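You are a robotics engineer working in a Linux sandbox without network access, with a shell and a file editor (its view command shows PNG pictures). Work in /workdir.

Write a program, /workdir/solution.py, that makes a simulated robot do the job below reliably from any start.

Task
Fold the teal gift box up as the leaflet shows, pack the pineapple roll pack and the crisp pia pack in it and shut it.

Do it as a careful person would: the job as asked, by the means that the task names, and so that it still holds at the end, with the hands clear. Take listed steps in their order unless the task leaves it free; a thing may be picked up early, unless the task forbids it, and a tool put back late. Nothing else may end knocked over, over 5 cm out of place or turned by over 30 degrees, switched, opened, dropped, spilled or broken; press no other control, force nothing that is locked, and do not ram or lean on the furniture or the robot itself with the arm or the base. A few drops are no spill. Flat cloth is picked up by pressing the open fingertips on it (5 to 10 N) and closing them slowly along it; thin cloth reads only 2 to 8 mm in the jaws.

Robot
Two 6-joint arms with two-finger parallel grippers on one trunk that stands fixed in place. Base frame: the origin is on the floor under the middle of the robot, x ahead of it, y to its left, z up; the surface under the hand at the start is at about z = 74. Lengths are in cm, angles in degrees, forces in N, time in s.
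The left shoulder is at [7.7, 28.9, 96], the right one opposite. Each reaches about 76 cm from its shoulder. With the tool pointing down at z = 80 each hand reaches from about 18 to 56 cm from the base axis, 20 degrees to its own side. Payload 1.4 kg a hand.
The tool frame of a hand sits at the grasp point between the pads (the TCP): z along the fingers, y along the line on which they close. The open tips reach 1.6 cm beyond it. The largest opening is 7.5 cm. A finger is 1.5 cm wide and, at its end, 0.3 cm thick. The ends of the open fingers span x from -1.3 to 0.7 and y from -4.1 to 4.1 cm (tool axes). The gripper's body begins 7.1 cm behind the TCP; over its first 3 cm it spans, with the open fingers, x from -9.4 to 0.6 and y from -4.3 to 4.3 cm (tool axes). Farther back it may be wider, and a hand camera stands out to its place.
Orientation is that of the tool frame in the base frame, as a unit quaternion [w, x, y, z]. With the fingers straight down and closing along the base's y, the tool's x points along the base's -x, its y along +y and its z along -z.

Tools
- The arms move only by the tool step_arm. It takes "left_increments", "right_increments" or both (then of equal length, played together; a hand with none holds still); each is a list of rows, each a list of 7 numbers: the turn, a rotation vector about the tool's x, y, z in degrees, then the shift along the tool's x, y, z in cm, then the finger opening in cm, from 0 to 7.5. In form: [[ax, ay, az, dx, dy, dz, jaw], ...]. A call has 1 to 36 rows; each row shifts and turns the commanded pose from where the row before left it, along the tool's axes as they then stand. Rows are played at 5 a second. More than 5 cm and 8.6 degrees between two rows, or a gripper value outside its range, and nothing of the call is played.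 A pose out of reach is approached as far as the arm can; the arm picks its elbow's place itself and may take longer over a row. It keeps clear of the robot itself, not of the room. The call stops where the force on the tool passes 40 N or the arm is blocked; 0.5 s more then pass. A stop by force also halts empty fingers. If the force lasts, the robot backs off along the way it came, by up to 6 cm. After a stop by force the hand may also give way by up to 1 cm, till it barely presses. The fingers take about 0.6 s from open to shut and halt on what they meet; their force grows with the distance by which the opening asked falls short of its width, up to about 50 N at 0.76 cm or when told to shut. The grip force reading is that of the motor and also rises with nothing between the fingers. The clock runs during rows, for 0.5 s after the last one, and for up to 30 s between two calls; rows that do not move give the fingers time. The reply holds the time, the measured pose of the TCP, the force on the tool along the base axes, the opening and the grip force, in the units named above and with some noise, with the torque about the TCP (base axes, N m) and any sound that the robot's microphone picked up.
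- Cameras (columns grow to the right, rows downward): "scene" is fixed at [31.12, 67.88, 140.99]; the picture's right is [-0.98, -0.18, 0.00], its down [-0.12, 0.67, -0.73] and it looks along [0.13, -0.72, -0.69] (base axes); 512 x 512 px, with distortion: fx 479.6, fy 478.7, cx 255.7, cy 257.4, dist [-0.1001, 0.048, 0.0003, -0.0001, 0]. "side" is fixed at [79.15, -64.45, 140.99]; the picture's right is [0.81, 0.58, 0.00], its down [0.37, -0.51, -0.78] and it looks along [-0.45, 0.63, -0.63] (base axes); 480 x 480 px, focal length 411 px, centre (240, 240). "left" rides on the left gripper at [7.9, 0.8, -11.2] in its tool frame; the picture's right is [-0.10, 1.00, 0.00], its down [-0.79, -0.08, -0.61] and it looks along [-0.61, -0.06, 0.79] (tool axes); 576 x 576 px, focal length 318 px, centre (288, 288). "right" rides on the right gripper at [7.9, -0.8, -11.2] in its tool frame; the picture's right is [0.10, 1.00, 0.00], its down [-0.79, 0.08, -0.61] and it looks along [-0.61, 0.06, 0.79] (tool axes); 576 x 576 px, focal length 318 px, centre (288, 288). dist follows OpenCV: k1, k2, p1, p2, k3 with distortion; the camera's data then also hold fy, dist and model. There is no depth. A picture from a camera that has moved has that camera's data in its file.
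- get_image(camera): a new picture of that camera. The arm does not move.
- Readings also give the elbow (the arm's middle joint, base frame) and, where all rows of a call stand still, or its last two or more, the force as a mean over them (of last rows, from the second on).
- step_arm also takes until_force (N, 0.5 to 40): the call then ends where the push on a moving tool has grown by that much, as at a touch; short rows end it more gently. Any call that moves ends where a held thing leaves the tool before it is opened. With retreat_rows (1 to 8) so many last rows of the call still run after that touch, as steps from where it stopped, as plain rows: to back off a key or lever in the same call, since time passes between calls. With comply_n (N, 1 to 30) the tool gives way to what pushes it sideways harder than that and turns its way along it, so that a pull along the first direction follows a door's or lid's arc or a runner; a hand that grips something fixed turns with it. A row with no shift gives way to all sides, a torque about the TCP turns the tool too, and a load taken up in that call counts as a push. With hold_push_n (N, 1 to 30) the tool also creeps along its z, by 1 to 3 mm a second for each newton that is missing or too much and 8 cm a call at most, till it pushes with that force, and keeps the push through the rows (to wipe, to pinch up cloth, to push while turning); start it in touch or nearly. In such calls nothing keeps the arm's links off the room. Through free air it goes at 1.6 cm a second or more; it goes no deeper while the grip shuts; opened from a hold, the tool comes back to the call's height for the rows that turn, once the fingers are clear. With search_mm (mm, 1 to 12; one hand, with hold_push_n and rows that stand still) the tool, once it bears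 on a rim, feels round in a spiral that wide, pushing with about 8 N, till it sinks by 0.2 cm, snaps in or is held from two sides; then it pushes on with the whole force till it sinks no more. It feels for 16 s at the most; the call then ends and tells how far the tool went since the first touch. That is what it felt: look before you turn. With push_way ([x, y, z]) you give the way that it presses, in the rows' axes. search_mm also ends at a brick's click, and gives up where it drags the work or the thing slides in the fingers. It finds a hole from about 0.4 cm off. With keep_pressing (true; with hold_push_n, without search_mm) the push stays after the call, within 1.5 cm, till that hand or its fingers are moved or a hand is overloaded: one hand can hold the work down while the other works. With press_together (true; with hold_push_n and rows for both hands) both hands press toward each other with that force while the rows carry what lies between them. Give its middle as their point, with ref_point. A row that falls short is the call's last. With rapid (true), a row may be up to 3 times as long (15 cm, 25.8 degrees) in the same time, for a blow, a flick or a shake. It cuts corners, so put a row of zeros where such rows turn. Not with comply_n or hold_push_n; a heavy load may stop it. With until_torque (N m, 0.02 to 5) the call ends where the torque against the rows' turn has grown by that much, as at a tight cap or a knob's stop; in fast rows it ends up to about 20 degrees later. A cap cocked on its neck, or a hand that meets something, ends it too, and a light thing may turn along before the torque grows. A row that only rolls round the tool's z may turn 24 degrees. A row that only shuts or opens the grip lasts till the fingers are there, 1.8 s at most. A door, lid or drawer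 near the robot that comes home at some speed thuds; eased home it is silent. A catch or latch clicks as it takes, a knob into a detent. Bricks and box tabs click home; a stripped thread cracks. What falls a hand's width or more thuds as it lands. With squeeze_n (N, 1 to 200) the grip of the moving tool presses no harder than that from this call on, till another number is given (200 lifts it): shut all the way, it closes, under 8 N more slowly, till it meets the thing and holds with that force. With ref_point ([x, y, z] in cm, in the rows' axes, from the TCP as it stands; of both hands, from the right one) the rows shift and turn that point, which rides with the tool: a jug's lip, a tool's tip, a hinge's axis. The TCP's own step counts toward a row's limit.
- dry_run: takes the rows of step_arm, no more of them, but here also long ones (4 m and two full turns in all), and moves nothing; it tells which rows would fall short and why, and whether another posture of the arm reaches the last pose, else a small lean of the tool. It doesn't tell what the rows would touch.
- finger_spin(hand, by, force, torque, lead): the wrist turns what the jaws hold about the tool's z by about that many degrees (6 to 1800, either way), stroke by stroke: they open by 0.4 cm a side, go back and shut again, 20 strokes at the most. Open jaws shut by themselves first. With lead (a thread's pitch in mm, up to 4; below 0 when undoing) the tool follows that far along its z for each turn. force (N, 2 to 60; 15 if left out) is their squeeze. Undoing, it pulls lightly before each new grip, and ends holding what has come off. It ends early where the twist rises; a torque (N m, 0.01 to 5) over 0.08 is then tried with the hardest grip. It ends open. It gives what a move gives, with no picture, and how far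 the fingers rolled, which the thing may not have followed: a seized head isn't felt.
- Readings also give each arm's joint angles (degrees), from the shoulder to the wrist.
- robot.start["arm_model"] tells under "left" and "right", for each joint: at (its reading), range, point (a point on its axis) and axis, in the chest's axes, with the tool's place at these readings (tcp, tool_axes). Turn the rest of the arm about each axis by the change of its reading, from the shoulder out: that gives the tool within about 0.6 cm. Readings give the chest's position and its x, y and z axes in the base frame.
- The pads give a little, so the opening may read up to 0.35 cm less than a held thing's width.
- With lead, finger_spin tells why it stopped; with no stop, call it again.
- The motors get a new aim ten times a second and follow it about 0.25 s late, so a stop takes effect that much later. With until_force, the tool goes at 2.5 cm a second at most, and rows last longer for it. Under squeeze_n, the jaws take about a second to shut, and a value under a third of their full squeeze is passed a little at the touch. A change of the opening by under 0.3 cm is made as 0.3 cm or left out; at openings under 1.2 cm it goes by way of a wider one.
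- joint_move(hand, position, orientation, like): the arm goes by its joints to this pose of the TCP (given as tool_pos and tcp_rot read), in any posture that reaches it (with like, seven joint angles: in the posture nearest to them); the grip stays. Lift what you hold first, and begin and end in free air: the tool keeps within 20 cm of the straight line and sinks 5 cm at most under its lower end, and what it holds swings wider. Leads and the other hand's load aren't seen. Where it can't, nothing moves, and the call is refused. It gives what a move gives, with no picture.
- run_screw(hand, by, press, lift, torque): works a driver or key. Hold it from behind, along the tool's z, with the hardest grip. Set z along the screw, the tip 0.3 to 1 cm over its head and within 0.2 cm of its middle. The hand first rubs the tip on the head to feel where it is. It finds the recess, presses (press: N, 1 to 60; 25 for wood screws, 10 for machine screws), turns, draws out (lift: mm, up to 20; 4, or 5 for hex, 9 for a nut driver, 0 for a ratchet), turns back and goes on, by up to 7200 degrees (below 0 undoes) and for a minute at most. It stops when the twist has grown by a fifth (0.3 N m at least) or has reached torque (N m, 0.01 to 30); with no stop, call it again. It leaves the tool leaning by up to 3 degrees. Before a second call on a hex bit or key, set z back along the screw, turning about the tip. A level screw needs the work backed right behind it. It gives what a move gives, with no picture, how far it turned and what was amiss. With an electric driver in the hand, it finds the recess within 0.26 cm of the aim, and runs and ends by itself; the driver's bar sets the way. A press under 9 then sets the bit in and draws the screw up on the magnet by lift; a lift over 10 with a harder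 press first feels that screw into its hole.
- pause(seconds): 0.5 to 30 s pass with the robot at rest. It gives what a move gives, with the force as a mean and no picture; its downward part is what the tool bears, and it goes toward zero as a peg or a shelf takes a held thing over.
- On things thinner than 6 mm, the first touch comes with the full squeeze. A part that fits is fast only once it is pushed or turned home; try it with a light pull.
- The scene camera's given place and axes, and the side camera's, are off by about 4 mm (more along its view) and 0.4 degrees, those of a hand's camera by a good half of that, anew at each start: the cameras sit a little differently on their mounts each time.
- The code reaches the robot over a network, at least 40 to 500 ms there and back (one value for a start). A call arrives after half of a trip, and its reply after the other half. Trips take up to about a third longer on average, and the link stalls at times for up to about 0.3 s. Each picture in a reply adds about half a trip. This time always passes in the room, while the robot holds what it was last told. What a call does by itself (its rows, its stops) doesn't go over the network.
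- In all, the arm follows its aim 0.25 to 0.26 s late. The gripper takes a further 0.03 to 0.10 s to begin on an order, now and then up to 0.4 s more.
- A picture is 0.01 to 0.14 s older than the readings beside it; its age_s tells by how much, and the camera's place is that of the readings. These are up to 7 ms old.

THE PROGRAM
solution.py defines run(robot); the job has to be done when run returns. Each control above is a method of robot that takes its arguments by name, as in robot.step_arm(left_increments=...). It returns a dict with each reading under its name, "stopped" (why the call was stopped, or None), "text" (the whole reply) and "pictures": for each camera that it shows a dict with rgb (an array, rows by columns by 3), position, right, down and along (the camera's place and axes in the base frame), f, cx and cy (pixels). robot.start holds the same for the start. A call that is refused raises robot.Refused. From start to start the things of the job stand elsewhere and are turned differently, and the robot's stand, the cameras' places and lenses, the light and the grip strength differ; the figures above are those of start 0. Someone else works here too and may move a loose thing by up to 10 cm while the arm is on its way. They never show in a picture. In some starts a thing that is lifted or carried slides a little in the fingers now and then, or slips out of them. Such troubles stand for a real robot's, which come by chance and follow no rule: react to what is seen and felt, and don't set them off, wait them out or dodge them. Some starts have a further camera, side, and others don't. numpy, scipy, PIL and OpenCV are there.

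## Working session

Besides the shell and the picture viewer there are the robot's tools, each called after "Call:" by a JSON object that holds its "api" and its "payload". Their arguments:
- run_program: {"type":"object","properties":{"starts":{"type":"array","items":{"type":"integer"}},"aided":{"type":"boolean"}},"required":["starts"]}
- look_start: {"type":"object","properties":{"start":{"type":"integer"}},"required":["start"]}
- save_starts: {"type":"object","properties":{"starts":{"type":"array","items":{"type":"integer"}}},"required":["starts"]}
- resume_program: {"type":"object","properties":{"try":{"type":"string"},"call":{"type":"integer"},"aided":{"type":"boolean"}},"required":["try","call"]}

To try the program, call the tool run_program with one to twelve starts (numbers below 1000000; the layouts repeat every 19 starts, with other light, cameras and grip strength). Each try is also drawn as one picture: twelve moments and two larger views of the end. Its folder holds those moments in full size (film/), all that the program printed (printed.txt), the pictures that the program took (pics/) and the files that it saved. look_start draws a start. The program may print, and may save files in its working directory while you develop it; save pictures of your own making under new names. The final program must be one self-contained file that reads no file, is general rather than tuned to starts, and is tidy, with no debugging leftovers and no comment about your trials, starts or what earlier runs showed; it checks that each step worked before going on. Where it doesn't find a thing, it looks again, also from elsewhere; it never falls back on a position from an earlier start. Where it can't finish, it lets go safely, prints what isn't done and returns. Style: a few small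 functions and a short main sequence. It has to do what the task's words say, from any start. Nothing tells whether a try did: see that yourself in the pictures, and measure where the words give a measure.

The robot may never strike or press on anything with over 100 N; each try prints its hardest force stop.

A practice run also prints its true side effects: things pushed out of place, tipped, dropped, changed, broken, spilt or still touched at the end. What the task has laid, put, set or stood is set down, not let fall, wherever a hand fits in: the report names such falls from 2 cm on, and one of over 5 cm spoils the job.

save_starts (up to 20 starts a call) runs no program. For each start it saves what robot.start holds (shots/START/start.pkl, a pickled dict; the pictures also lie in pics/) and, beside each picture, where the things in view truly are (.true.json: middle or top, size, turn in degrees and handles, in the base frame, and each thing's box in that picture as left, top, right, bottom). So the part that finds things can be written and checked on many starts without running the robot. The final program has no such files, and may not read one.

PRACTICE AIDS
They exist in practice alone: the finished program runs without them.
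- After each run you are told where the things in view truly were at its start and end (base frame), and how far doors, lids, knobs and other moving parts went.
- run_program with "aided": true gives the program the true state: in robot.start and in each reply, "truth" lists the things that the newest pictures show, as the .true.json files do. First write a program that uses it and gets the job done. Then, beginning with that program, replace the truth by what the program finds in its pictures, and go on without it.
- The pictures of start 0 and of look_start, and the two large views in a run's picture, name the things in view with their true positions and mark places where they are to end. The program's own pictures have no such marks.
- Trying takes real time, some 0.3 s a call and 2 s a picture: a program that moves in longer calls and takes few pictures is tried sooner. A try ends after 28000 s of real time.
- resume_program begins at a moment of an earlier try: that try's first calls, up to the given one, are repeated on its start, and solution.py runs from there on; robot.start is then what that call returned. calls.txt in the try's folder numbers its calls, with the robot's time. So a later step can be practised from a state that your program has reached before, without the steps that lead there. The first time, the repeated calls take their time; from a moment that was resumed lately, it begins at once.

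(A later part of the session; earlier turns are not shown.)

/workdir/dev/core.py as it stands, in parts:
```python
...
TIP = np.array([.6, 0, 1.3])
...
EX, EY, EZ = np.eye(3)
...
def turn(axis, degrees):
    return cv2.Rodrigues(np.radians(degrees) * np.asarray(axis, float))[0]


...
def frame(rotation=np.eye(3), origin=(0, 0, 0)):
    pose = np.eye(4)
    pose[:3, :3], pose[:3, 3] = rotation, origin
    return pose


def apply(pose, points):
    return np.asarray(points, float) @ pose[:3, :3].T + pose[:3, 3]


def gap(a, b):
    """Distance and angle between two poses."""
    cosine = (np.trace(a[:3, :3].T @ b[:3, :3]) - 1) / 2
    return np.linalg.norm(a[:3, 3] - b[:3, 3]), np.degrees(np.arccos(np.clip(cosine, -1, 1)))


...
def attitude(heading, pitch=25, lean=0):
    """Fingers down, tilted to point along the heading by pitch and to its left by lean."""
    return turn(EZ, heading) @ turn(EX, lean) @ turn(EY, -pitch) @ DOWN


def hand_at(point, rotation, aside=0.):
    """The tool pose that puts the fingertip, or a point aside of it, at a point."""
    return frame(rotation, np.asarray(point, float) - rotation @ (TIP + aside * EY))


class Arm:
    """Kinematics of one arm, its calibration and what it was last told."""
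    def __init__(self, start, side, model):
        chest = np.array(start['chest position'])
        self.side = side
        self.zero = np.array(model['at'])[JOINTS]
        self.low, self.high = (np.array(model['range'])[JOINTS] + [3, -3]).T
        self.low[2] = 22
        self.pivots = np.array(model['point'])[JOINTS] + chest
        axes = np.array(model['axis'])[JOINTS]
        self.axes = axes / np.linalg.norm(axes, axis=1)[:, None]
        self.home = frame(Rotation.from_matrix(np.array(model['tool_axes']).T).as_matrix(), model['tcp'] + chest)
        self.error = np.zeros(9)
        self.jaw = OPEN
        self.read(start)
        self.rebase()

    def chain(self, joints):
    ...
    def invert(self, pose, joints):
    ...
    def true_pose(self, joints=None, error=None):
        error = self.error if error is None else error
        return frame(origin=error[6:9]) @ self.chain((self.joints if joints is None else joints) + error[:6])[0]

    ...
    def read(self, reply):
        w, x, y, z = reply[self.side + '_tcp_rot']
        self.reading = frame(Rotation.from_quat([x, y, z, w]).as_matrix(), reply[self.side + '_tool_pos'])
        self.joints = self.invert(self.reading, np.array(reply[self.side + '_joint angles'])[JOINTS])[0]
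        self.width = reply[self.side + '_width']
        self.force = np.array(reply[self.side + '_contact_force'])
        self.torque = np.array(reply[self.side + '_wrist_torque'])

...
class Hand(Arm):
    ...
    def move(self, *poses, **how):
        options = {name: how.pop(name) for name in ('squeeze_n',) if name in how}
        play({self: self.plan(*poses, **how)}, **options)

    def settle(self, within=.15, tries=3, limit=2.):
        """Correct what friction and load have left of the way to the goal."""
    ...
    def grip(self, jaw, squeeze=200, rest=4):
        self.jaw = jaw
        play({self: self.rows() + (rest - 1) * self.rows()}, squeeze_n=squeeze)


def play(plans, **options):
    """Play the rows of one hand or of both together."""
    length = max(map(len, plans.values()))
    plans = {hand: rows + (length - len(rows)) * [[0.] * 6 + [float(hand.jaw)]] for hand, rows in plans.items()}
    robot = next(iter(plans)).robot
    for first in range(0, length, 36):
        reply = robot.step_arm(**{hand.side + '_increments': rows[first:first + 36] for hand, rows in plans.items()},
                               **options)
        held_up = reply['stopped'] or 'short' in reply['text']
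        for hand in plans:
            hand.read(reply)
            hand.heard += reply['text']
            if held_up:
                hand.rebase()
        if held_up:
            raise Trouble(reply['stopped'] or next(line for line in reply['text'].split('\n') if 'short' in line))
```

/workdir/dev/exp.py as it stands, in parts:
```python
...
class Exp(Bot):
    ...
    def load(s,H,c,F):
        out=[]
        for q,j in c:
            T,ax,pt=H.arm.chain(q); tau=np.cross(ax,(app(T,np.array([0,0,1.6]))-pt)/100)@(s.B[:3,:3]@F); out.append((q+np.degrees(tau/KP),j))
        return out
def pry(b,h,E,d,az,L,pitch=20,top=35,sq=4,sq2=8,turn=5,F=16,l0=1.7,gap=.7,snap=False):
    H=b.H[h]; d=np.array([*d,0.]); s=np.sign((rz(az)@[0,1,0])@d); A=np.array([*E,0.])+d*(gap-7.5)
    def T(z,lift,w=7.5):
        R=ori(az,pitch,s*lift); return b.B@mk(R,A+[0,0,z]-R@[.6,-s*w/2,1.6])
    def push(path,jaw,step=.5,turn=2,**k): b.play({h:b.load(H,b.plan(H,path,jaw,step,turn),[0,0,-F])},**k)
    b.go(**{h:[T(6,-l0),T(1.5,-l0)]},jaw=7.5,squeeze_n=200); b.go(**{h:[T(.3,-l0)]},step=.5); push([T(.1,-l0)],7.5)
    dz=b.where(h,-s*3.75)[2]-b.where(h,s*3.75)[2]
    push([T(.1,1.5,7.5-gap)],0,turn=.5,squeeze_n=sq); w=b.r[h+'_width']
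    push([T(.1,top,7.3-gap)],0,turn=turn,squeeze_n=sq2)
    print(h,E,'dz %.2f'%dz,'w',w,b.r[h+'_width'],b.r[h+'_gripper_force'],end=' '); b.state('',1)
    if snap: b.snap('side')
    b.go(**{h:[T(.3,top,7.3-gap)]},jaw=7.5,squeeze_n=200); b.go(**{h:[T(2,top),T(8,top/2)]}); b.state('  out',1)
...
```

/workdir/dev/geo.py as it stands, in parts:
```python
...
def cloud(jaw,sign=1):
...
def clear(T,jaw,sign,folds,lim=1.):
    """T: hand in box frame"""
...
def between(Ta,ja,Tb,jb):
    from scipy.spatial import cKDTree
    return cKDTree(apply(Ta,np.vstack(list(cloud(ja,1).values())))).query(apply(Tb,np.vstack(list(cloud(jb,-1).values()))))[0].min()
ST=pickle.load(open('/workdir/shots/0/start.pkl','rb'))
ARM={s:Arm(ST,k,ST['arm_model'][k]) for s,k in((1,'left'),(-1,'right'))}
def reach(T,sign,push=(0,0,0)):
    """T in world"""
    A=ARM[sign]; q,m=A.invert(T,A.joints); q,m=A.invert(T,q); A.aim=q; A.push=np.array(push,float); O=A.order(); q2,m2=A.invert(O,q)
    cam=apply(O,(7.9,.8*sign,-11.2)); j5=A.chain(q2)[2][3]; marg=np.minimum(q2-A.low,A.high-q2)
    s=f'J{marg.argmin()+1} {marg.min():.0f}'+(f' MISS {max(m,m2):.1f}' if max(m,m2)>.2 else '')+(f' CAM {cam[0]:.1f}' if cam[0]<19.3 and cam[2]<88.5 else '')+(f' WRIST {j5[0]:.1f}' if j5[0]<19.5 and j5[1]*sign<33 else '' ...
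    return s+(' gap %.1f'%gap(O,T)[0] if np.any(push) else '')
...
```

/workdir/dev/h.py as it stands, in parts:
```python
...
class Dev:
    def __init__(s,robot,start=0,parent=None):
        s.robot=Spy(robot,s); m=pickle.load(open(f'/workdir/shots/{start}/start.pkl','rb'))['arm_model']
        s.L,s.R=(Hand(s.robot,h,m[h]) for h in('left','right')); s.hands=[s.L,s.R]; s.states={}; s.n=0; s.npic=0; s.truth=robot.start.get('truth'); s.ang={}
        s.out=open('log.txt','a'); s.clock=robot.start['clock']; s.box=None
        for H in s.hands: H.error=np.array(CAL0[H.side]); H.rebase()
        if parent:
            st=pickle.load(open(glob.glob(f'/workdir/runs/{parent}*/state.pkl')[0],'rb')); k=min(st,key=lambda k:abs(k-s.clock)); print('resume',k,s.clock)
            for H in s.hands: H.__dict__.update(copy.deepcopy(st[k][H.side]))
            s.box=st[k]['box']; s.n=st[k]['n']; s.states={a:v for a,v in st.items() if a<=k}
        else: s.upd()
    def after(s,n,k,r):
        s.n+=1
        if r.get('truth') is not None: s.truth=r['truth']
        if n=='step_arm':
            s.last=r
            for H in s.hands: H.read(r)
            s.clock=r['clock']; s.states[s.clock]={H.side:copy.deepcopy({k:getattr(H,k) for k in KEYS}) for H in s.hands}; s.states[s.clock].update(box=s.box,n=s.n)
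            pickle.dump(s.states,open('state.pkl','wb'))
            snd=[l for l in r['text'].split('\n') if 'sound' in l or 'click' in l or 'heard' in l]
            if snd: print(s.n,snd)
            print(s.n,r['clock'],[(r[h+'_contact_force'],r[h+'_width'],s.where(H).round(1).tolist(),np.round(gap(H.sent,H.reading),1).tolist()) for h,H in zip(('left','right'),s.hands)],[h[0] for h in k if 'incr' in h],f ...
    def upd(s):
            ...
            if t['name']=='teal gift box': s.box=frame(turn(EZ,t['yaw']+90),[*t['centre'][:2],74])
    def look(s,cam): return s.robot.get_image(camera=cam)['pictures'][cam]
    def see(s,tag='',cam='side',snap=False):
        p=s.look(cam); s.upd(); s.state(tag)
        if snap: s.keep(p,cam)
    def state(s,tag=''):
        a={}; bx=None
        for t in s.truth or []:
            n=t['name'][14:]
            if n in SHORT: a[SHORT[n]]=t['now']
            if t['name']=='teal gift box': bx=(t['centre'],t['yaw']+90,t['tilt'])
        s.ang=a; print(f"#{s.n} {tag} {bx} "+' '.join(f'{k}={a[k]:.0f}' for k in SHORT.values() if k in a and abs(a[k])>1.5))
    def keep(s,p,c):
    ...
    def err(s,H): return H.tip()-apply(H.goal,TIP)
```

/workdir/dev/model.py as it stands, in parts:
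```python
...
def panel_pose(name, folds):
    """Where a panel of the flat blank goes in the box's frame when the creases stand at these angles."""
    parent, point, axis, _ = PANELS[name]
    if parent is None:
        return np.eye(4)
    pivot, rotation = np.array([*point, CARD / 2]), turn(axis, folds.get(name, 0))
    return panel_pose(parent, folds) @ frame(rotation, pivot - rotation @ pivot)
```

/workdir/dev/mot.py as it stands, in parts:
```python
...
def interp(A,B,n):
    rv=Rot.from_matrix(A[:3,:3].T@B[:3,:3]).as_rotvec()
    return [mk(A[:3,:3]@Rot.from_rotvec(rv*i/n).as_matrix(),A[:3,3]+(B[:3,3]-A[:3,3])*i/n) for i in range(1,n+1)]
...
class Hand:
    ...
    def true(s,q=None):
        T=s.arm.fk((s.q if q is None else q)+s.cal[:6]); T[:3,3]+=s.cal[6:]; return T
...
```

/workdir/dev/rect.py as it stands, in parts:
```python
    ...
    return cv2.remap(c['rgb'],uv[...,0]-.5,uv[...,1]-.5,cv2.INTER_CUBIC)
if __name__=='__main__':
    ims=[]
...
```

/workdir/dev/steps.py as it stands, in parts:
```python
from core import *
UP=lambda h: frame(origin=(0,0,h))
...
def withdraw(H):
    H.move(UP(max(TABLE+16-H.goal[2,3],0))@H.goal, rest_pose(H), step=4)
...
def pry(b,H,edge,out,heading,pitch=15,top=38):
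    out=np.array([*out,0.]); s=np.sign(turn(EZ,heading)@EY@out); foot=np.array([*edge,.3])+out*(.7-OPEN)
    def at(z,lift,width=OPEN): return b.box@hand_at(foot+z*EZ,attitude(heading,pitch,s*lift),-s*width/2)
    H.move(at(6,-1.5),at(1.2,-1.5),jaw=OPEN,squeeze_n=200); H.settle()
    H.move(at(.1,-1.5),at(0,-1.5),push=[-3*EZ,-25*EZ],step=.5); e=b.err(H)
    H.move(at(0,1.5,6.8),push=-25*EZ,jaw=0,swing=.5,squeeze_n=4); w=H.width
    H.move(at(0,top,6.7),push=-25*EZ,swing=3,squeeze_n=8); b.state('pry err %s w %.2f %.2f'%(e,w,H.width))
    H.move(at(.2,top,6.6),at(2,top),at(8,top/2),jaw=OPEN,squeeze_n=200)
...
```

```bash
cd /workdir
cat >> dev/steps.py <<'E'
def ear_grip(wall,H,u=3.3,v=3.2,slant=55):
    """tool pose on the flat blank"""
    up,out=(EX if wall=='back' else -EX),H.sign*EY; c,s=np.cos(np.radians(slant)),np.sin(np.radians(slant))
    z,x=-c*up-s*out,c*out-s*up
    return hand_at((5.85+u)*up+(8+v)*out+.15*EZ,np.c_[x,np.cross(z,x),z])
E
sed -i 's/^from core import \*/from model import */' dev/steps.py
cat > /tmp/g1.py <<'E'
from geo import *
from steps import *
class H: sign=-1
for wall,bx,yaw in (('back',32,0),('back',28,0),('back',32,-15),('front',40,0),('front',40,20)):
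  B=frame(turn(EZ,yaw),(bx,0,74)); print(wall,bx,yaw); n=f'right {wall} ear'
  for w,e in ((0,35),(0,50),(20,35),(45,15),(90,0),(120,-3),(145,-10)):
    F={wall:w,n:e}; T=panel_pose(n,F)@ear_grip(wall,H); q=ARM[-1].invert(B@T,ARM[-1].joints)[0]; q=ARM[-1].invert(B@T,q)[0]
    print('  ',w,e,reach(B@T,-1),q,ARM[-1].chain(q)[2][3],'' if bx==28 or yaw else ', '.join(c for c in clear(T,.3,-1,F,1).split(', ') if not c.endswith(n+' -0.0') and n not in c))
print(ARM[-1].low,ARM[-1].high)
E
dev/py /tmp/g1.py
```

```text
back 32 0
   0 35 J3 0 MISS 10.4 [ 11.  109.2  22.   85.   39.7 -27.2] [ 54.4 -20.6  75.7] body/table -1.1
   0 50 J3 0 MISS 12.8 [ 14.   94.8  22.   85.   49.5 -11.9] [ 57.3 -17.2  88.1] body/table 0.5
   20 35 J4 15 [ 12.   67.2  62.3  70.3  42.7 -24. ] [ 54.  -19.8  95.2] finger/right wing 0.1
   45 15 J5 30 [ 10.2  54.   85.8  51.5  34.5 -48.5] [ 49.  -22.3  96.7] finger/right wing 0.1, body/right wing 0.9
   90 0 J5 32 [ 12.3  29.8 126.5   6.8  36.9 -69.1] [ 35.7 -23.5  98.9] finger/right wing -0.0, body/right wing 0.7
   120 -3 J3 19 [ 16.4  25.8 153.6 -41.6  44.5 -73.9] [ 24.9 -24.4  95.3] finger/right wing -0.1, body/right wing 0.8
   145 -10 J4 2 WRIST 19.2 [ 20.9  43.7 164.1 -83.4  52.  -87.1] [ 19.2 -25.   90.6] finger/right wing 0.2, body/right wing 0.8
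back 28 0
   0 35 J4 0 MISS 4.9 [ 12.   85.8  39.8  85.   39.1 -27.2] [ 56.6 -19.2  88.6] 
   0 50 J4 0 MISS 1.3 [ 15.2  78.5  47.1  85.   48.8 -10.8] [ 55.5 -16.6  91.8] 
   20 35 J4 25 [ 13.1  58.2  80.9  59.6  42.3 -22.4] [ 49.8 -19.8  95.3] 
   45 15 J5 29 [ 11.3  46.9 100.2  42.7  34.3 -46.6] [ 44.8 -22.3  96.7] 
   90 0 J5 32 [ 14.1  24.1 137.2  -0.4  37.4 -66.4] [ 31.5 -23.6  98.8] 
   120 -3 J3 9 [ 19.6  23.7 163.  -51.2  46.6 -70.7] [ 20.8 -24.7  95.1] 
   145 -10 J4 0 MISS 7.1 WRIST 15.3 [ 25.8  50.3 172.  -85.   56.1 -83.9] [ 15.2 -25.5  90.7] 
back 32 -15
   0 35 J4 12 [  5.6  72.9  66.7  73.   33.9 -15.7] [ 53.4 -25.3  89. ] 
   0 50 J4 14 [ 8.8 68.6 67.1 70.7 44.5 -0.5] [ 53.4 -22.6  92.3] 
   20 35 J5 35 [ 7.7 50.7 95.6 41.7 40.1 -8.3] [ 46.6 -24.5  95.6] 
   45 15 J5 29 [  6.8  39.6 115.   19.5  33.9 -27.8] [ 40.5 -25.9  96.8] 
   90 0 J3 25 [ 13.7  20.8 147.3 -22.5  44.1 -46.4] [ 27.6 -24.7  97.9] 
   120 -3 J3 5 WRIST 18.5 [ 25.2  27.5 167.4 -69.1  62.4 -54.2] [ 18.4 -24.2  94.2] 
   145 -10 J4 0 MISS 10.9 WRIST 14.1 [ 36.6  52.7 172.  -85.   78.7 -70. ] [ 14.  -24.   90.4] 
front 40 0
   0 35 J4 0 MISS 22.5 WRIST 11.1 [  42.7   77.4  172.   -85.    84.1 -115. ] [ 11.1 -25.3  87.5] body/table -1.1
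   0 50 J4 0 MISS 4.7 WRIST 12.6 [  50.1   51.2  171.8  -85.    96.2 -115. ] [ 12.6 -22.1  90.5] body/table 0.5
   20 35 J3 1 WRIST 16.0 [  33.8   32.8  170.7  -70.6   69.7 -110. ] [ 16.  -23.3  93.3] 
   45 15 J3 7 [ 22.1  25.  165.1 -54.1  50.5 -88.7] [ 19.7 -24.4  94.7] 
   90 0 J5 32 [ 13.9  24.5 136.4   0.1  37.3 -66.6] [ 31.8 -23.6  98.8] 
   120 -3 J5 27 [ 10.9  44.1 104.5  41.3  31.7 -65.9] [ 43.6 -22.8  97.1] 
   145 -10 J4 18 [  9.9  62.2  79.2  67.2  30.5 -58.1] [ 50.6 -22.2  92.9] 
front 40 20
   0 35 J6 0 MISS 23.6 WRIST 19.0 [  3.5  68.2 158.2 -83.7  36.1 115. ] [ 18.9 -29.2  84.6] 
   0 50 J6 0 MISS 22.2 WRIST 18.4 [ 10.2  55.9 164.6 -77.7  51.9 115. ] [ 18.3 -27.8  88.3] 
   20 35 J6 0 MISS 9.7 [  11.9   25.5  154.5  -23.8   44.2 -115. ] [ 24.9 -26.   95.3] 
   45 15 J6 0 MISS 5.5 [   7.7   28.1  138.3    5.2   34.2 -115. ] [ 31.8 -26.5  96.9] 
   90 0 J6 8 [   9.9   42.2  102.6   49.2   36.2 -107.2] [ 44.2 -23.3  99. ] 
   120 -3 J4 0 MISS 0.9 [ 11.8  66.9  61.2  85.   39.3 -96.5] [ 54.2 -20.   95.9] 
   145 -10 J3 0 MISS 14.6 [ 12.8 101.5  22.   85.   41.2 -80.2] [ 56.3 -18.6  82.2] 
[-145.  -85.   22.  -85.    5. -115.] [170. 115. 172.  85. 175. 115.]
```

```bash
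cd /workdir; cat > /tmp/g1.py <<'E'
from geo import *
from steps import *
class H: sign=-1
for wall,bx,by,yaw,F0,path in (('back',39.5,0,0,{'front':82},((38,0),(38,15),(45,10),(120,-3),(146,-5))),('back',39.5,-3,0,{'front':82},((38,0),(38,15),(146,-5))),('front',40,0,0,{'back':38},((40,10),(45,0),(45,15),(50,0),(146,-5))),('front',40,-5,0,{'back':38},((30,25),(40,10),(45,0),(146,-5))),('front',40,-8,0,{'back':38},((25,30),(40,0),(146,-5)))):
  B=frame(turn(EZ,yaw),(bx,by,74)); print(wall,bx,by,yaw); n=f'right {wall} ear'
  for w,e in path:
    F={wall:w,n:e,**F0}; T=panel_pose(n,F)@ear_grip(wall,H); q=ARM[-1].invert(B@T,ARM[-1].joints)[0]; q=ARM[-1].invert(B@T,q)[0]
    print('  ',w,e,reach(B@T,-1),ARM[-1].chain(q)[2][3],'' if by else ', '.join(c for c in clear(T,.3,-1,F,1.5).split(', ') if n not in c))
E
dev/py /tmp/g1.py
```

```text
back 39.5 0 0
   38 0 J3 0 MISS 20.7 [ 55.  -23.6  75.9] finger/right wing -0.0, body/right wing 0.7, cam/table 0.1
   38 15 J3 0 MISS 4.4 [ 58.7 -22.2  91.1] finger/right wing 0.1, body/right wing 0.9
   45 10 J4 0 MISS 1.1 [ 58.5 -22.4  95.5] finger/right wing 0.2, body/right wing 0.8
   120 -3 J6 37 [ 32.6 -24.   95.6] finger/right wing -0.1, body/right wing 0.8
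   146 -5 J4 9 [ 25.3 -24.7  88.9] finger/right front ear 0.9, finger/right wing -0.0, body/right front ear 1.5, body/right wing 0.8
back 39.5 -3 0
   38 0 J3 0 MISS 20.8 [ 54.7 -26.4  74.5] 
   38 15 J3 0 MISS 6.0 [ 58.9 -25.3  90. ] 
   146 -5 J4 13 [ 25.4 -26.9  89.3] 
front 40 0 0
   40 10 J4 1 WRIST 16.9 [ 16.9 -25.2  91.9] 
   45 0 J4 0 MISS 7.6 WRIST 15.5 [ 15.5 -25.8  90.9] 
   45 15 J3 7 [ 19.7 -24.4  94.7] 
   50 0 J4 0 MISS 0.7 WRIST 17.2 [ 17.1 -25.4  91.8] 
   146 -5 J4 6 [ 52.6 -22.2  91. ] cam/table 1.2
front 40 -5 0
   30 25 J6 0 WRIST 17.6 [ 17.5 -27.6  94.3] 
   40 10 J3 0 WRIST 17.3 [ 17.2 -28.5  92.9] 
   45 0 J4 0 MISS 2.5 WRIST 16.5 [ 16.4 -28.7  91.1] 
   146 -5 J4 0 MISS 0.9 [ 53.4 -27.7  90.3] 
front 40 -8 0
   25 30 J6 0 MISS 3.9 WRIST 17.7 [ 17.7 -29.2  94.6] 
   40 0 J4 0 MISS 2.4 WRIST 16.1 [ 16.  -30.7  90.3] 
   146 -5 J4 0 MISS 3.1 [ 53.9 -31.1  90. ] 
```

```bash
cd /workdir; cat >> dev/steps.py <<'E'
def twist_wall(b,H,wall,start,end=146,squeeze=30,bend=12,**grip):
    n=f'{H.side} {wall} ear'; G=ear_grip(wall,H,**grip)
    def at(w,back=0,sink=0):
        e=np.interp(w,(40,80,110,146),(bend,0,0,-8))
        return UP(-sink)@b.box@panel_pose(n,{wall:w,n:e})@G@frame(origin=(0,0,-back))
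    H.move(UP(6)@at(start,6),at(start,5),jaw=3); H.settle(.3,1); H.move(at(start),step=1); H.settle(.3,1); b.see('around %s'%b.err(H),snap=True)
    H.grip(0,squeeze); b.see('pinched %.2f'%H.width)
    for W in (np.linspace(start,90,7)[1:],np.linspace(90,end,8)[1:]):
        H.move(*[at(w,0,.2) for w in W],push=-2.5*EZ); b.see('%.0f %s %s %s'%(W[-1],b.err(H),np.round(gap(H.true_pose(),H.goal),1),H.force))
    H.settle(.2,1); b.see('settled %s %s'%(b.err(H),np.round(gap(H.true_pose(),H.goal),1)),snap=True)
    H.move(*[at(w) for w in np.linspace(end,84,8)[1:]]); b.see('back')
    H.grip(3); H.move(at(84,6),UP(5)@at(84,7)); b.see('free',snap=True)
E
cat > solution.py <<'E'
import sys; sys.path.insert(0,'/workdir/dev')
from h import *; from steps import *
def run(robot):
    b=Dev(robot,parent='036'); L,R=b.hands
    withdraw(L); withdraw(R); b.see(); twist_wall(b,R,'back',b.ang['B'])
E
tail -12 runs/036*/calls.txt | cut -c1-60 | head -0; grep -n "#3[3-9]" runs/036*/printed.txt
```

```text
9:#34 back ([32.0, 0.3, 74.1], -1.0, 0) B=41 LW=25
10:#38 held ([32.0, 0.3, 74.2], -1.0, 0) B=41 LW=25
```

Call:
{"api": "resume_program", "payload": {"try": "036_start0", "call": 35, "aided": true}}

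```text
start 0: the program crashed; ended at 69 s after 3 calls; force stops 0; side effects: none; picture: runs/051_start0/film.png
truly, at the start (base frame, cm): teal gift box middle [40.6, -2.6, 74.1], turned -77.0 degrees; pineapple roll pack middle [43.1, 26.3, 74.9], turned -55.0 degrees; teal gift box inside top [41.0, -2.5, 74.3], turned -77.0 degrees; crisp pia pack middle [38.5, -33.0, 74.9], turned 35.0 degrees; teal gift box right front ear middle [34.4, -14.9, 74.1], turned to -0.0 degrees (shut 90.0, open 0.0); teal gift box left front ear middle [29.7, 5.8, 74.1], turned to -0.0 degrees (shut 90.0, open 0.0); teal gift box left wall top middle [37.3, 11.8, 74.1], turned to 0.0 degrees (shut 90.0, open 0.0); teal gift box right outer wall middle [43.1, -13.7, 74.1], turned to -0.0 degrees (shut 90.0, open 0.0); teal gift box left outer wall middle [38.1, 8.5, 74.1], turned to -0.0 degrees (shut 90.0, open 0.0); teal gift box left inner wall middle [36.6, 15.0, 74.1], turned to 0.0 degrees (shut 90.0, open 0.0); teal gift box right wall top middle [43.9, -17.0, 74.1], turned to 0.0 degrees (shut 90.0, open 0.0); teal gift box right inner wall middle [44.6, -20.3, 74.1], turned to 0.0 degrees (shut 90.0, open 0.0); teal gift box front wall middle [31.9, -4.6, 74.1], turned to 0.0 degrees (shut 90.0, open 0.0); teal gift box right back ear middle [51.6, -11.0, 74.1], turned to 0.0 degrees (shut 90.0, open 0.0); teal gift box left back ear middle [46.9, 9.7, 74.1], turned to 0.0 degrees (shut 90.0, open 0.0); teal gift box back wall middle [49.4, -0.6, 74.1], turned to -0.0 degrees (shut 90.0, open 0.0)
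truly, at the end (base frame, cm): teal gift box middle [32.0, 0.3, 74.1], turned -91.0 degrees; pineapple roll pack middle [43.1, 26.3, 74.9], turned -55.0 degrees; teal gift box inside top [32.4, 0.3, 74.3], turned -91.0 degrees; crisp pia pack middle [38.5, -33.0, 74.9], turned 35.0 degrees; teal gift box right inner wall middle [31.7, -17.8, 74.2], turned to 0.0 degrees (shut 90.0, open 0.0); teal gift box left inner wall middle [32.3, 18.4, 74.2], turned to 0.0 degrees (shut 90.0, open 0.0); teal gift box right wall top middle [31.7, -14.5, 74.2], turned to 0.0 degrees (shut 90.0, open 0.0); teal gift box left wall top middle [32.2, 15.1, 74.2], turned to 0.0 degrees (shut 90.0, open 0.0); teal gift box right outer wall middle [31.8, -11.1, 74.2], turned to 0.0 degrees (shut 90.0, open 0.0); teal gift box left outer wall middle [32.2, 11.7, 74.2], turned to 0.0 degrees (shut 90.0, open 0.0); teal gift box right back ear middle [39.9, -10.4, 76.0], turned to 0.0 degrees (shut 90.0, open 0.0); teal gift box left lid wing middle [46.4, 9.3, 82.7], turned to 25.2 degrees (shut 90.0, open 0.0); teal gift box left back ear middle [40.3, 10.8, 76.1], turned to 0.1 degrees (shut 90.0, open 0.0); teal gift box right lid wing middle [46.7, -9.4, 82.0], turned to 0.0 degrees (shut 90.0, open 0.0); teal gift box right front ear middle [23.0, -10.1, 74.2], turned to 0.0 degrees (shut 90.0, open 0.0); teal gift box left front ear middle [23.3, 11.1, 74.2], turned to 0.0 degrees (shut 90.0, open 0.0)
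truly, parts that move: teal gift box right front ear turns from 90 (shut) to 0 (open) degrees: -0 at the start, -0 to -0 on the way, 0 at the end; teal gift box left front ear turns from 90 (shut) to 0 (open) degrees: -0 at the start, -0 to -0 on the way, 0 at the end; teal gift box left wall top turns from 90 (shut) to 0 (open) degrees: 0 at the start, 0 to 0 on the way, 0 at the end; teal gift box right outer wall turns from 90 (shut) to 0 (open) degrees: -0 at the start, -0 to -0 on the way, 0 at the end; teal gift box left outer wall turns from 90 (shut) to 0 (open) degrees: -0 at the start, -0 to -0 on the way, 0 at the end; teal gift box left inner wall turns from 90 (shut) to 0 (open) degrees: 0 at the start, 0 to 0 on the way, 0 at the end; teal gift box right wall top turns from 90 (shut) to 0 (open) degrees: 0 at the start, 0 to 0 on the way, 0 at the end; teal gift box right inner wall turns from 90 (shut) to 0 (open) degrees: 0 at the start, 0 to 0 on the way, 0 at the end
resume 62.6 62.6
#38  ([32.0, 0.3, 74.1], -1.0, 0) LW=25
Traceback (most recent call last):
  File "solution.py", line 5, in run
    withdraw(L); withdraw(R); b.see(); twist_wall(b,R,'back',b.ang['B'])
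                                                             ~~~~~^^^^^
KeyError: 'B'
```

```bash
cd /workdir; python3 - <<'E'
s=open('dev/h.py').read()
s=s.replace("s.ang=a; print(","s.ang.update(a); print(").replace("s.states[s.clock].update(box=s.box,n=s.n)","s.states[s.clock].update(box=s.box,n=s.n,ang=dict(s.ang))").replace("s.box=st[k]['box'];","s.box=st[k]['box']; s.ang=dict(st[k].get('ang',{}));")
open('dev/h.py','w').write(s)
E
cat > dev/fake.py <<'E'
"""dev/py dev/fake.py RUN CALL : runs solution.py on a kinematic stand-in, reports reach / trunk / hand-hand trouble"""
import sys,os,glob,pickle,runpy,io,contextlib; sys.path.insert(0,'/workdir/dev')
from geo import *
import collections
class Fake:
    Refused=RuntimeError
    def __init__(s,run=None,call=None):
        s.A={k:Arm(ST,k,ST['arm_model'][k]) for k in('left','right')}; s.T={k:a.sent for k,a in s.A.items()}; s.jaw=dict(left=7.5,right=7.5); s.clock=0; s.n=0; s.truth=None
        s.true=dict(s.T); s.hands=None; s.warn=collections.OrderedDict()
        if run:
            st=pickle.load(open(glob.glob(f'/workdir/runs/{run}*/state.pkl')[0],'rb')); s.clock=next(k for k in st if st[k]['n']==call); v=st[s.clock]; s.n=call
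            for k,a in s.A.items(): s.T[k]=v[k]['sent']; a.joints=v[k]['aim']; s.jaw[k]=v[k]['jaw']
        s.start=s.reply(); s.start['arm_model']=ST['arm_model']
    def reply(s):
        r={'clock':s.clock,'stopped':None,'text':'','chest position':ST['chest position'],'truth':None}
        for k,a in s.A.items():
            H=s.hands and s.hands[k]; q=H.aim if H else a.joints; T=a.chain(q)[0]; x,y,z,w=Rotation.from_matrix(T[:3,:3]).as_quat(); s.true[k]=T
            r.update({k+'_tool_pos':T[:3,3],k+'_tcp_rot':[w,x,y,z],k+'_joint angles':np.insert(q,2,0),k+'_width':s.jaw[k],k+'_contact_force':[0,0,0],k+'_wrist_torque':[0,0,0],k+'_gripper_force':0})
        return r
    def step_arm(s,**kw):
        import gc,core
        s.hands=s.hands or {o.side:o for o in gc.get_objects() if isinstance(o,core.Hand)}; s.n+=1; w={}
        for k,a in s.A.items():
            sg=1 if k=='left' else -1; rows=kw.get(k+'_increments',[])
            for i,row in enumerate(rows):
                s.T[k]=s.T[k]@frame(turn(row[:3],1),row[3:6]); s.jaw[k]=row[6]; a.joints,m=a.invert(s.T[k],a.joints); cam=apply(s.T[k],(7.9,.8*sg,-11.2)); j5=a.chain(a.joints)[2][3]
                if m>.2: w[k+' MISS']=round(m,1)
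                if cam[0]<19.3 and cam[2]<88.5: w[k+' CAM']=round(cam[0],1)
                if j5[0]<19.5 and j5[1]*sg<33: w[k+' WRIST']=round(j5[0],1)
                if i%3==0 or i==len(rows)-1:
                    o='left' if k=='right' else 'right'; P={k:s.T[k],o:s.true[o]}
                    if gap(*P.values())[0]<25:
                        d=between(P['left'],s.jaw['left'],P['right'],s.jaw['right'])
                        if d<3: w['hands']=min(round(d,1),w.get('hands',9))
            s.clock+=len(rows)*.1
        r=s.reply(); s.clock+=.5
        for k in s.A:
            d,an=gap(s.T[k],s.true[k])
            if k+'_increments' in kw and (d>8.5 or an>17): w[k+' gap']=round(d,1)
        if w: print('  call',s.n,{k:float(v) for k,v in w.items()},file=sys.stderr)
        return r
    def get_image(s,camera): s.n+=1; return {'pictures':{camera:ST['pictures'][camera]}}
if __name__=='__main__':
    os.makedirs('/tmp/fake',exist_ok=True); os.chdir('/tmp/fake'); f=Fake(*([sys.argv[1],int(sys.argv[2])] if len(sys.argv)>2 else []))
    with contextlib.redirect_stdout(io.StringIO()): runpy.run_path('/workdir/solution.py')['run'](f)
    print('ok',f.n)
E
sed -i "s/b.ang\['B'\]/41/" solution.py; dev/py dev/fake.py 036 35
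```

```text
Traceback (most recent call last):
  File "/workdir/dev/fake.py", line 45, in <module>
    with contextlib.redirect_stdout(io.StringIO()): runpy.run_path('/workdir/solution.py')['run'](f)
                                                    ~~~~~~~~~~~~~~~~~~~~~~~~~~~~~~~~~~~~~~~~~~~~~^^^
  File "/workdir/solution.py", line 5, in run
    withdraw(L); withdraw(R); b.see(); twist_wall(b,R,'back',41)
                                       ~~~~~~~~~~^^^^^^^^^^^^^^^
  File "/workdir/dev/steps.py", line 95, in twist_wall
    H.move(UP(6)@at(start,6),at(start,5),jaw=3); H.settle(.3,1); H.move(at(start),step=1); H.settle(.3,1); b.see('around %s'%b.err(H),snap=True)
    ~~~~~~^^^^^^^^^^^^^^^^^^^^^^^^^^^^^^^^^^^^^
  File "/workdir/dev/core.py", line 168, in move
    play({self: self.plan(*poses, **how)}, **options)
                ~~~~~~~~~^^^^^^^^^^^^^^^
  File "/workdir/dev/core.py", line 156, in plan
    aim = self.solve(blend(goal, pose, share), aim)
  File "/workdir/dev/core.py", line 104, in solve
    raise Trouble(f'the {self.side} hand cannot reach {np.round(pose[:3, 3])}')
core.Trouble: the right hand cannot reach [ 42. -17.  87.]
```

```bash
cd /workdir; python3 - <<'E'
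s=open('dev/steps.py').read()
s=s.replace("@G@frame(origin=(0,0,-back))","@frame(origin=(0,H.sign*back,0))@G")
s=s.replace("H.move(UP(6)@at(start,6),at(start,5),jaw=3)","H.move(UP(4)@at(75,6),at(start,3.5),jaw=3)")
s=s.replace("H.move(at(84,6),UP(5)@at(84,7))","H.move(at(84,4),UP(5)@at(84,6))")
open('dev/steps.py','w').write(s)
E
dev/py dev/fake.py 036 35
```

```text
Traceback (most recent call last):
  File "/workdir/dev/fake.py", line 45, in <module>
    with contextlib.redirect_stdout(io.StringIO()): runpy.run_path('/workdir/solution.py')['run'](f)
                                                    ~~~~~~~~~~~~~~~~~~~~~~~~~~~~~~~~~~~~~~~~~~~~~^^^
  File "/workdir/solution.py", line 5, in run
    withdraw(L); withdraw(R); b.see(); twist_wall(b,R,'back',41)
                                       ~~~~~~~~~~^^^^^^^^^^^^^^^
  File "/workdir/dev/steps.py", line 98, in twist_wall
    H.move(*[at(w,0,.2) for w in W],push=-2.5*EZ); b.see('%.0f %s %s %s'%(W[-1],b.err(H),np.round(gap(H.true_pose(),H.goal),1),H.force))
    ~~~~~~^^^^^^^^^^^^^^^^^^^^^^^^^^^^^^^^^^^^^^^
  File "/workdir/dev/core.py", line 168, in move
    play({self: self.plan(*poses, **how)}, **options)
                ~~~~~~~~~^^^^^^^^^^^^^^^
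  File "/workdir/dev/core.py", line 156, in plan
    aim = self.solve(blend(goal, pose, share), aim)
  File "/workdir/dev/core.py", line 104, in solve
    raise Trouble(f'the {self.side} hand cannot reach {np.round(pose[:3, 3])}')
core.Trouble: the right hand cannot reach [ 34. -12.  77.]
```

```bash
cd /workdir; cat > /tmp/g1.py <<'E'
from geo import *
from steps import *
class H: sign=-1
A=ARM[-1]
def ok(T):
    q=np.array([12,35,125,0,38,-65.])
    for i in range(3): q,m=A.invert(T,q)
    return m<.05 and abs(q[3])<79 and q[2]<168 and q[2]>30 and A.chain(q)[2][3][0]>20 and abs(q[5])<108
for wall in('back','front'):
 n=f'right {wall} ear'
 for g in ((3.3,3.2,55),(4.3,3.2,62),(4.3,3.2,68)):
  for by,yaw in ((0,0),(4,0),(0,8),(0,-8)):
   o=[]
   for w,e in ((40,0),(40,12),(40,25),(145,0),(145,-10),(145,-25)):
    T=panel_pose(n,{wall:w,n:e})@ear_grip(wall,H,*g); xs=[x for x in range(24,50) if ok(frame(turn(EZ,yaw),(x,by,74))@T)]
    o.append(f'{w},{e}:'+(f'{xs[0]}-{xs[-1]}' if xs else '-')+(' cam %.1f'%apply(T,cloud(.3,-1)['cam'])[:,2].min() if by==yaw==0 else ''))
   print(wall,g,by,yaw,o)
  print('   cam at 90',apply(panel_pose(n,{wall:90})@ear_grip(wall,H,*g),cloud(.3,-1)['cam'])[:,2].min().round(1))
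E
dev/py /tmp/g1.py
```

```text
back (3.3, 3.2, 55) 0 0 ['40,0:24-28 cam 0.2', '40,12:24-36 cam 3.2', '40,25:24-42 cam 6.4', '145,0:42-49 cam 1.2', '145,-10:34-49 cam 3.9', '145,-25:30-36 cam 7.7']
back (3.3, 3.2, 55) 4 0 ['40,0:24-30', '40,12:24-37', '40,25:24-41', '145,0:43-49', '145,-10:34-49', '145,-25:30-49']
back (3.3, 3.2, 55) 0 8 ['40,0:-', '40,12:24-30', '40,25:24-37', '145,0:37-49', '145,-10:30-49', '145,-25:-']
back (3.3, 3.2, 55) 0 -8 ['40,0:24-34', '40,12:24-42', '40,25:24-46', '145,0:47-49', '145,-10:39-49', '145,-25:33-49']
   cam at 90 2.7
back (4.3, 3.2, 62) 0 0 ['40,0:24-28 cam -0.3', '40,12:24-38 cam 2.6', '40,25:24-43 cam 5.8', '145,0:43-49 cam 0.7', '145,-10:33-49 cam 3.4', '145,-25:29-29 cam 7.1']
back (4.3, 3.2, 62) 4 0 ['40,0:24-32', '40,12:24-40', '40,25:24-44', '145,0:44-49', '145,-10:34-49', '145,-25:29-40']
back (4.3, 3.2, 62) 0 8 ['40,0:-', '40,12:24-32', '40,25:24-39', '145,0:36-49', '145,-10:29-37', '145,-25:-']
back (4.3, 3.2, 62) 0 -8 ['40,0:24-36', '40,12:24-44', '40,25:24-48', '145,0:48-49', '145,-10:39-49', '145,-25:33-49']
   cam at 90 1.9
back (4.3, 3.2, 68) 0 0 ['40,0:24-30 cam -1.4', '40,12:24-41 cam 1.5', '40,25:24-46 cam 4.6', '145,0:42-49 cam -0.2', '145,-10:31-49 cam 2.4', '145,-25:- cam 6.1']
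back (4.3, 3.2, 68) 4 0 ['40,0:24-34', '40,12:24-42', '40,25:24-46', '145,0:44-49', '145,-10:33-49', '145,-25:27-33']
back (4.3, 3.2, 68) 0 8 ['40,0:-', '40,12:24-35', '40,25:24-41', '145,0:34-49', '145,-10:-', '145,-25:-']
back (4.3, 3.2, 68) 0 -8 ['40,0:24-39', '40,12:24-47', '40,25:24-49', '145,0:49-49', '145,-10:38-49', '145,-25:31-38']
   cam at 90 0.3
front (3.3, 3.2, 55) 0 0 ['40,0:- cam 1.4', '40,12:43-49 cam 4.4', '40,25:40-48 cam 7.5', '145,0:24-36 cam -0.1', '145,-10:24-44 cam 2.6', '145,-25:24-49 cam 6.5']
front (3.3, 3.2, 55) 4 0 ['40,0:-', '40,12:43-49', '40,25:40-49', '145,0:24-39', '145,-10:24-45', '145,-25:24-49']
front (3.3, 3.2, 55) 0 8 ['40,0:43-49', '40,12:39-49', '40,25:-', '145,0:24-30', '145,-10:24-37', '145,-25:24-45']
front (3.3, 3.2, 55) 0 -8 ['40,0:-', '40,12:46-49', '40,25:43-49', '145,0:24-44', '145,-10:24-49', '145,-25:24-49']
   cam at 90 2.7
front (4.3, 3.2, 62) 0 0 ['40,0:- cam 0.9', '40,12:42-49 cam 3.8', '40,25:39-40 cam 6.9', '145,0:24-37 cam -0.6', '145,-10:24-46 cam 2.1', '145,-25:24-49 cam 5.9']
front (4.3, 3.2, 62) 4 0 ['40,0:-', '40,12:43-49', '40,25:39-49', '145,0:24-41', '145,-10:24-48', '145,-25:24-49']
front (4.3, 3.2, 62) 0 8 ['40,0:42-49', '40,12:-', '40,25:-', '145,0:24-30', '145,-10:24-38', '145,-25:24-48']
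front (4.3, 3.2, 62) 0 -8 ['40,0:-', '40,12:46-49', '40,25:43-49', '145,0:24-46', '145,-10:24-49', '145,-25:24-49']
   cam at 90 1.9
front (4.3, 3.2, 68) 0 0 ['40,0:- cam -0.1', '40,12:41-49 cam 2.7', '40,25:- cam 5.7', '145,0:24-39 cam -1.5', '145,-10:24-49 cam 1.1', '145,-25:24-49 cam 4.9']
front (4.3, 3.2, 68) 4 0 ['40,0:-', '40,12:41-49', '40,25:38-45', '145,0:24-43', '145,-10:24-49', '145,-25:24-49']
front (4.3, 3.2, 68) 0 8 ['40,0:40-49', '40,12:-', '40,25:-', '145,0:24-30', '145,-10:24-41', '145,-25:24-49']
front (4.3, 3.2, 68) 0 -8 ['40,0:-', '40,12:45-49', '40,25:41-49', '145,0:24-49', '145,-10:24-49', '145,-25:25-49']
   cam at 90 0.3
```

```bash
cd /workdir; sed -i 's/e=np.interp(w,(40,80,110,146),(bend,0,0,-8))/e=np.interp(w,(40,90,146),(bend,0,-15))/; s/def ear_grip(wall,H,u=3.3,v=3.2,slant=55)/def ear_grip(wall,H,u=3.5,v=3.2,slant=58)/' dev/steps.py; dev/py dev/fake.py 036 35
```

```text
ok 53  call 46 {'right WRIST': 19.0}
```

```bash
cd /workdir; sed -i 's/return UP(-sink)@b.box@panel_pose/return frame(origin=(np.interp(w,(41,146),(0,drift)),0,-sink))@box@panel_pose/; s/bend=12,\*\*grip):/bend=12,drift=1.5,**grip):\n    box=b.box/' dev/steps.py; dev/py dev/fake.py 036 35
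```

```text
ok 53
```

Call:
{"api": "resume_program", "payload": {"try": "036_start0", "call": 35, "aided": true}}

```text
start 0: the program ran to its end; ended at 93 s after 20 calls; force stops 0; side effects: none; picture: runs/052_start0/film.png
truly, at the start (base frame, cm): teal gift box middle [40.6, -2.6, 74.1], turned -77.0 degrees; pineapple roll pack middle [43.1, 26.3, 74.9], turned -55.0 degrees; teal gift box inside top [41.0, -2.5, 74.3], turned -77.0 degrees; crisp pia pack middle [38.5, -33.0, 74.9], turned 35.0 degrees; teal gift box right front ear middle [34.4, -14.9, 74.1], turned to -0.0 degrees (shut 90.0, open 0.0); teal gift box left front ear middle [29.7, 5.8, 74.1], turned to -0.0 degrees (shut 90.0, open 0.0); teal gift box left wall top middle [37.3, 11.8, 74.1], turned to 0.0 degrees (shut 90.0, open 0.0); teal gift box right outer wall middle [43.1, -13.7, 74.1], turned to -0.0 degrees (shut 90.0, open 0.0); teal gift box left outer wall middle [38.1, 8.5, 74.1], turned to -0.0 degrees (shut 90.0, open 0.0); teal gift box left inner wall middle [36.6, 15.0, 74.1], turned to 0.0 degrees (shut 90.0, open 0.0); teal gift box right wall top middle [43.9, -17.0, 74.1], turned to 0.0 degrees (shut 90.0, open 0.0); teal gift box right inner wall middle [44.6, -20.3, 74.1], turned to 0.0 degrees (shut 90.0, open 0.0); teal gift box front wall middle [31.9, -4.6, 74.1], turned to 0.0 degrees (shut 90.0, open 0.0); teal gift box right back ear middle [51.6, -11.0, 74.1], turned to 0.0 degrees (shut 90.0, open 0.0); teal gift box left back ear middle [46.9, 9.7, 74.1], turned to 0.0 degrees (shut 90.0, open 0.0); teal gift box back wall middle [49.4, -0.6, 74.1], turned to -0.0 degrees (shut 90.0, open 0.0)
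truly, at the end (base frame, cm): teal gift box middle [33.5, 0.6, 74.1], turned -90.0 degrees; pineapple roll pack middle [43.1, 26.3, 74.9], turned -55.0 degrees; teal gift box inside top [33.9, 0.6, 74.3], turned -90.0 degrees; crisp pia pack middle [38.5, -33.0, 74.9], turned 35.0 degrees; teal gift box right lid wing middle [43.0, -8.9, 85.5], turned to 1.5 degrees (shut 90.0, open 0.0); teal gift box right back ear middle [40.3, -10.0, 76.9], turned to 1.2 degrees (shut 90.0, open 0.0); teal gift box right inner wall middle [33.5, -17.5, 74.3], turned to 0.0 degrees (shut 90.0, open 0.0); teal gift box right wall top middle [33.5, -14.2, 74.2], turned to 0.7 degrees (shut 90.0, open 0.0); teal gift box right outer wall middle [33.5, -10.8, 74.2], turned to 0.6 degrees (shut 90.0, open 0.0); teal gift box lid middle [43.0, 0.6, 85.4], turned to 0.1 degrees (shut 90.0, open 0.0); teal gift box right front ear middle [24.7, -10.1, 74.3], turned to 1.3 degrees (shut 90.0, open 0.0); teal gift box back wall middle [40.3, 0.6, 77.1], turned to 72.0 degrees (shut 90.0, open 0.0); teal gift box tuck flap middle [45.7, 0.6, 93.4], turned to -1.3 degrees (shut 90.0, open 0.0); teal gift box left inner wall middle [33.4, 18.7, 74.2], turned to 0.0 degrees (shut 90.0, open 0.0); teal gift box front wall middle [24.6, 0.5, 74.2], turned to 1.1 degrees (shut 90.0, open 0.0); teal gift box left lid wing middle [42.1, 9.8, 85.8], turned to 25.2 degrees (shut 90.0, open 0.0)
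truly, parts that move: teal gift box right front ear turns from 90 (shut) to 0 (open) degrees: -0 at the start, -0 to 2.1 on the way, 1.3 at the end; teal gift box left front ear turns from 90 (shut) to 0 (open) degrees: -0 at the start, -0 to -0 on the way, 0 at the end; teal gift box left wall top turns from 90 (shut) to 0 (open) degrees: 0 at the start, 0 to 0 on the way, 0 at the end; teal gift box right outer wall turns from 90 (shut) to 0 (open) degrees: -0 at the start, -0 to 2.5 on the way, 0.6 at the end; teal gift box left outer wall turns from 90 (shut) to 0 (open) degrees: -0 at the start, -0 to -0 on the way, 0 at the end; teal gift box left inner wall turns from 90 (shut) to 0 (open) degrees: 0 at the start, 0 to 0 on the way, 0 at the end; teal gift box right wall top turns from 90 (shut) to 0 (open) degrees: 0 at the start, 0 to 0.7 on the way, 0.7 at the end; teal gift box right inner wall turns from 90 (shut) to 0 (open) degrees: 0 at the start, 0 to 0 on the way, 0 at the end
resume 62.6 62.6
#38  ([32.0, 0.3, 74.1], -1.0, 0) LW=25
#42 around [-0.16  0.01 -0.09] ([32.0, 0.3, 74.1], -1.0, 0) B=41 LW=25
#44 pinched 0.22 ([31.6, 0.7, 74.1], -2.0, 0) B=40 RBe=10 lid=2 LW=25 RW=6
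#46 90 [-1.45  0.32  0.47] [1.5 4.9] [ 1.2 -0.9  3.5] ([31.4, 1.2, 74.5], -3.0, 2) B=84 RFe=2 RBe=-3 RO=2 LW=25
#48 146 [-1.46  0.97  0.45] [1.7 5.1] [-1.1 -2.1  9. ] ([31.3, 1.0, 74.1], 8.0, 0) B=140 LBe=-5 RBe=-8 LW=25 RW=-2
#50 settled [0.47 0.35 0.48] [0.7 1.4] ([33.9, 0.8, 74.2], 4.0, 0) B=142 LBe=-10 RBe=-12 LW=25 RW=-4
#52 back ([33.7, 0.6, 74.7], 1.0, 3) B=87 RFe=2 RBe=4 RO=2 LW=25 RW=2
#55 free ([33.5, 0.6, 74.1], 0.0, 0) B=72 LW=25
```

```bash
cd /workdir
python3 - <<'E'
s=open('dev/steps.py').read(); s=s[:s.index('def twist_wall')]
s+='''def twist_wall(b,H,wall,start,end=150,squeeze=30,bend=12,drift=0,first=None,**grip):
    box=b.box; n=f'{H.side} {wall} ear'; G=ear_grip(wall,H,**grip); first=first or start
    def at(w,back=0,sink=0):
        e=np.interp(w,(first,90,150),(bend,0,-18))
        return frame(origin=(np.interp(w,(90,end),(0,drift)),0,-sink))@box@panel_pose(n,{wall:w,n:e})@frame(origin=(0,H.sign*back,0))@G
    def near(back): return hand_at(apply(box@panel_pose(n,{wall:start})@frame(origin=(0,H.sign*back,0))@G,TIP),at(first)[:3,:3])
    H.move(UP(4)@at(75,6),near(3.5),jaw=2.6); H.settle(.3,1); H.move(near(0),step=1); H.settle(.3,1); b.see('around %s'%b.err(H),snap=True)
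    H.grip(0,squeeze); b.see('pinched %.2f'%H.width)
    for W in (np.linspace(first,90,7),np.linspace(90,end,8)[1:]):
        H.move(*[at(w,0,.2) for w in W],push=-2.5*EZ); b.see('%.0f %s %s'%(W[-1],b.err(H),np.round(gap(H.true_pose(),H.goal),1)))
    H.settle(.2,1); b.see('settled %s %s'%(b.err(H),np.round(gap(H.true_pose(),H.goal),1)),snap=True)
    box=frame(origin=(drift,0,0))@box; drift=0; bend=0
    H.move(*[at(w,0,.2) for w in np.linspace(end,82,8)[1:]],push=-EZ); b.see('back')
    H.move(at(82),jaw=2.6,rest=3); H.move(at(82,4),UP(5)@at(82,6)); b.see('free')
def carry(b,H,wall,goal,slant=72):
    c,s=np.cos(np.radians(slant)),np.sin(np.radians(slant)); out=H.sign*EY; z,x=-c*EX-s*out,c*out-s*EX
    at=lambda box,y,off=0:box@panel_pose('lid',{'back':wall})@hand_at((18.6,H.sign*y,.15+off),np.c_[x,np.cross(z,x),z])
    H.move(UP(4)@at(b.box,17,1),at(b.box,14,1),jaw=6); H.move(at(b.box,5.5,1),at(b.box,5.5),step=1.5); H.settle(.3,1); b.see('around')
    H.grip(0,40); b.see('pinched %.2f'%H.width,snap=True)
    H.move(at(goal,5.5),step=1); H.settle(.2,2); b.see('carried')
    H.grip(4); H.move(at(goal,15)); b.see('free')
'''
open('dev/steps.py','w').write(s)
E
cat > solution.py <<'E'
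import sys; sys.path.insert(0,'/workdir/dev')
from h import *; from steps import *
def run(robot):
    b=Dev(robot,parent='036'); L,R=b.hands
    withdraw(L); withdraw(R); b.see(); twist_wall(b,R,'back',41,151,drift=3); withdraw(R)
    carry(b,L,b.ang.get('B',82),frame(origin=(42.5,1,74))); withdraw(L)
    b.box=b.box if b.truth else frame(origin=(42.5,1,74))
    pry(b,R,(-11.85,-6),(-1,0),90,25,32); b.see()
    twist_wall(b,R,'front',b.ang.get('F',15),148,bend=18,first=38,v=3.5)
E
dev/py dev/fake.py 036 35
cat > /tmp/g1.py <<'E'
from geo import *
from steps import *
class H: sign=-1
for p,l in((20,32),(25,32),(25,38),(32,38)):
    print(p,l,clear(hand_at((-5,-6,.3),attitude(90,p,l),-3.3),6.6,-1,{'back':84,'front':l+6},3))
n='right front ear'
for w in(120,135,148):
    F={'back':84,'front':w,n:np.interp(w,(90,150),(0,-18))}; print(w,clear(panel_pose(n,F)@ear_grip('front',H,v=3.5),.3,-1,F,1.5))
E
dev/py /tmp/g1.py
```

```text
ok 86
20 32 tip/front -0.1, tip/right front ear 1.8, finger/front 1.2, finger/right front ear 1.9, motor/lid 1.5, motor/tuck 0.7, motor/right wing 1.8
25 32 tip/front -0.1, tip/right front ear 1.7, finger/front 1.2, finger/right front ear 1.8, motor/lid 2.1, motor/tuck 2.1, motor/right wing 2.1
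25 38 tip/front -0.1, tip/right front ear 1.7, finger/front 1.2, finger/lid 2.8, finger/right front ear 1.9, body/lid 1.9, motor/lid 0.4, motor/tuck 0.6, motor/right wing 0.0
32 38 tip/front -0.1, tip/right front ear 1.6, finger/front 1.2, finger/lid 2.5, finger/right front ear 1.7, body/lid 1.7, body/right wing 2.9, motor/lid 2.1, motor/tuck 2.7, motor/right wing 0.5
120 tip/right front ear -0.0, finger/right front ear -0.0
135 tip/right front ear -0.0, finger/right front ear 0.0, finger/right wing 1.0, body/right wing 0.9
148 tip/right front ear -0.0, finger/right front ear -0.0, finger/right wing 0.1, body/right wing -0.1  call 63 {'left MISS': 0.4}
  call 65 {'left MISS': 2.1}
  call 67 {'right gap': 11.5}
  call 68 {'right gap': 10.1}
  call 72 {'right WRIST': 19.4}
```

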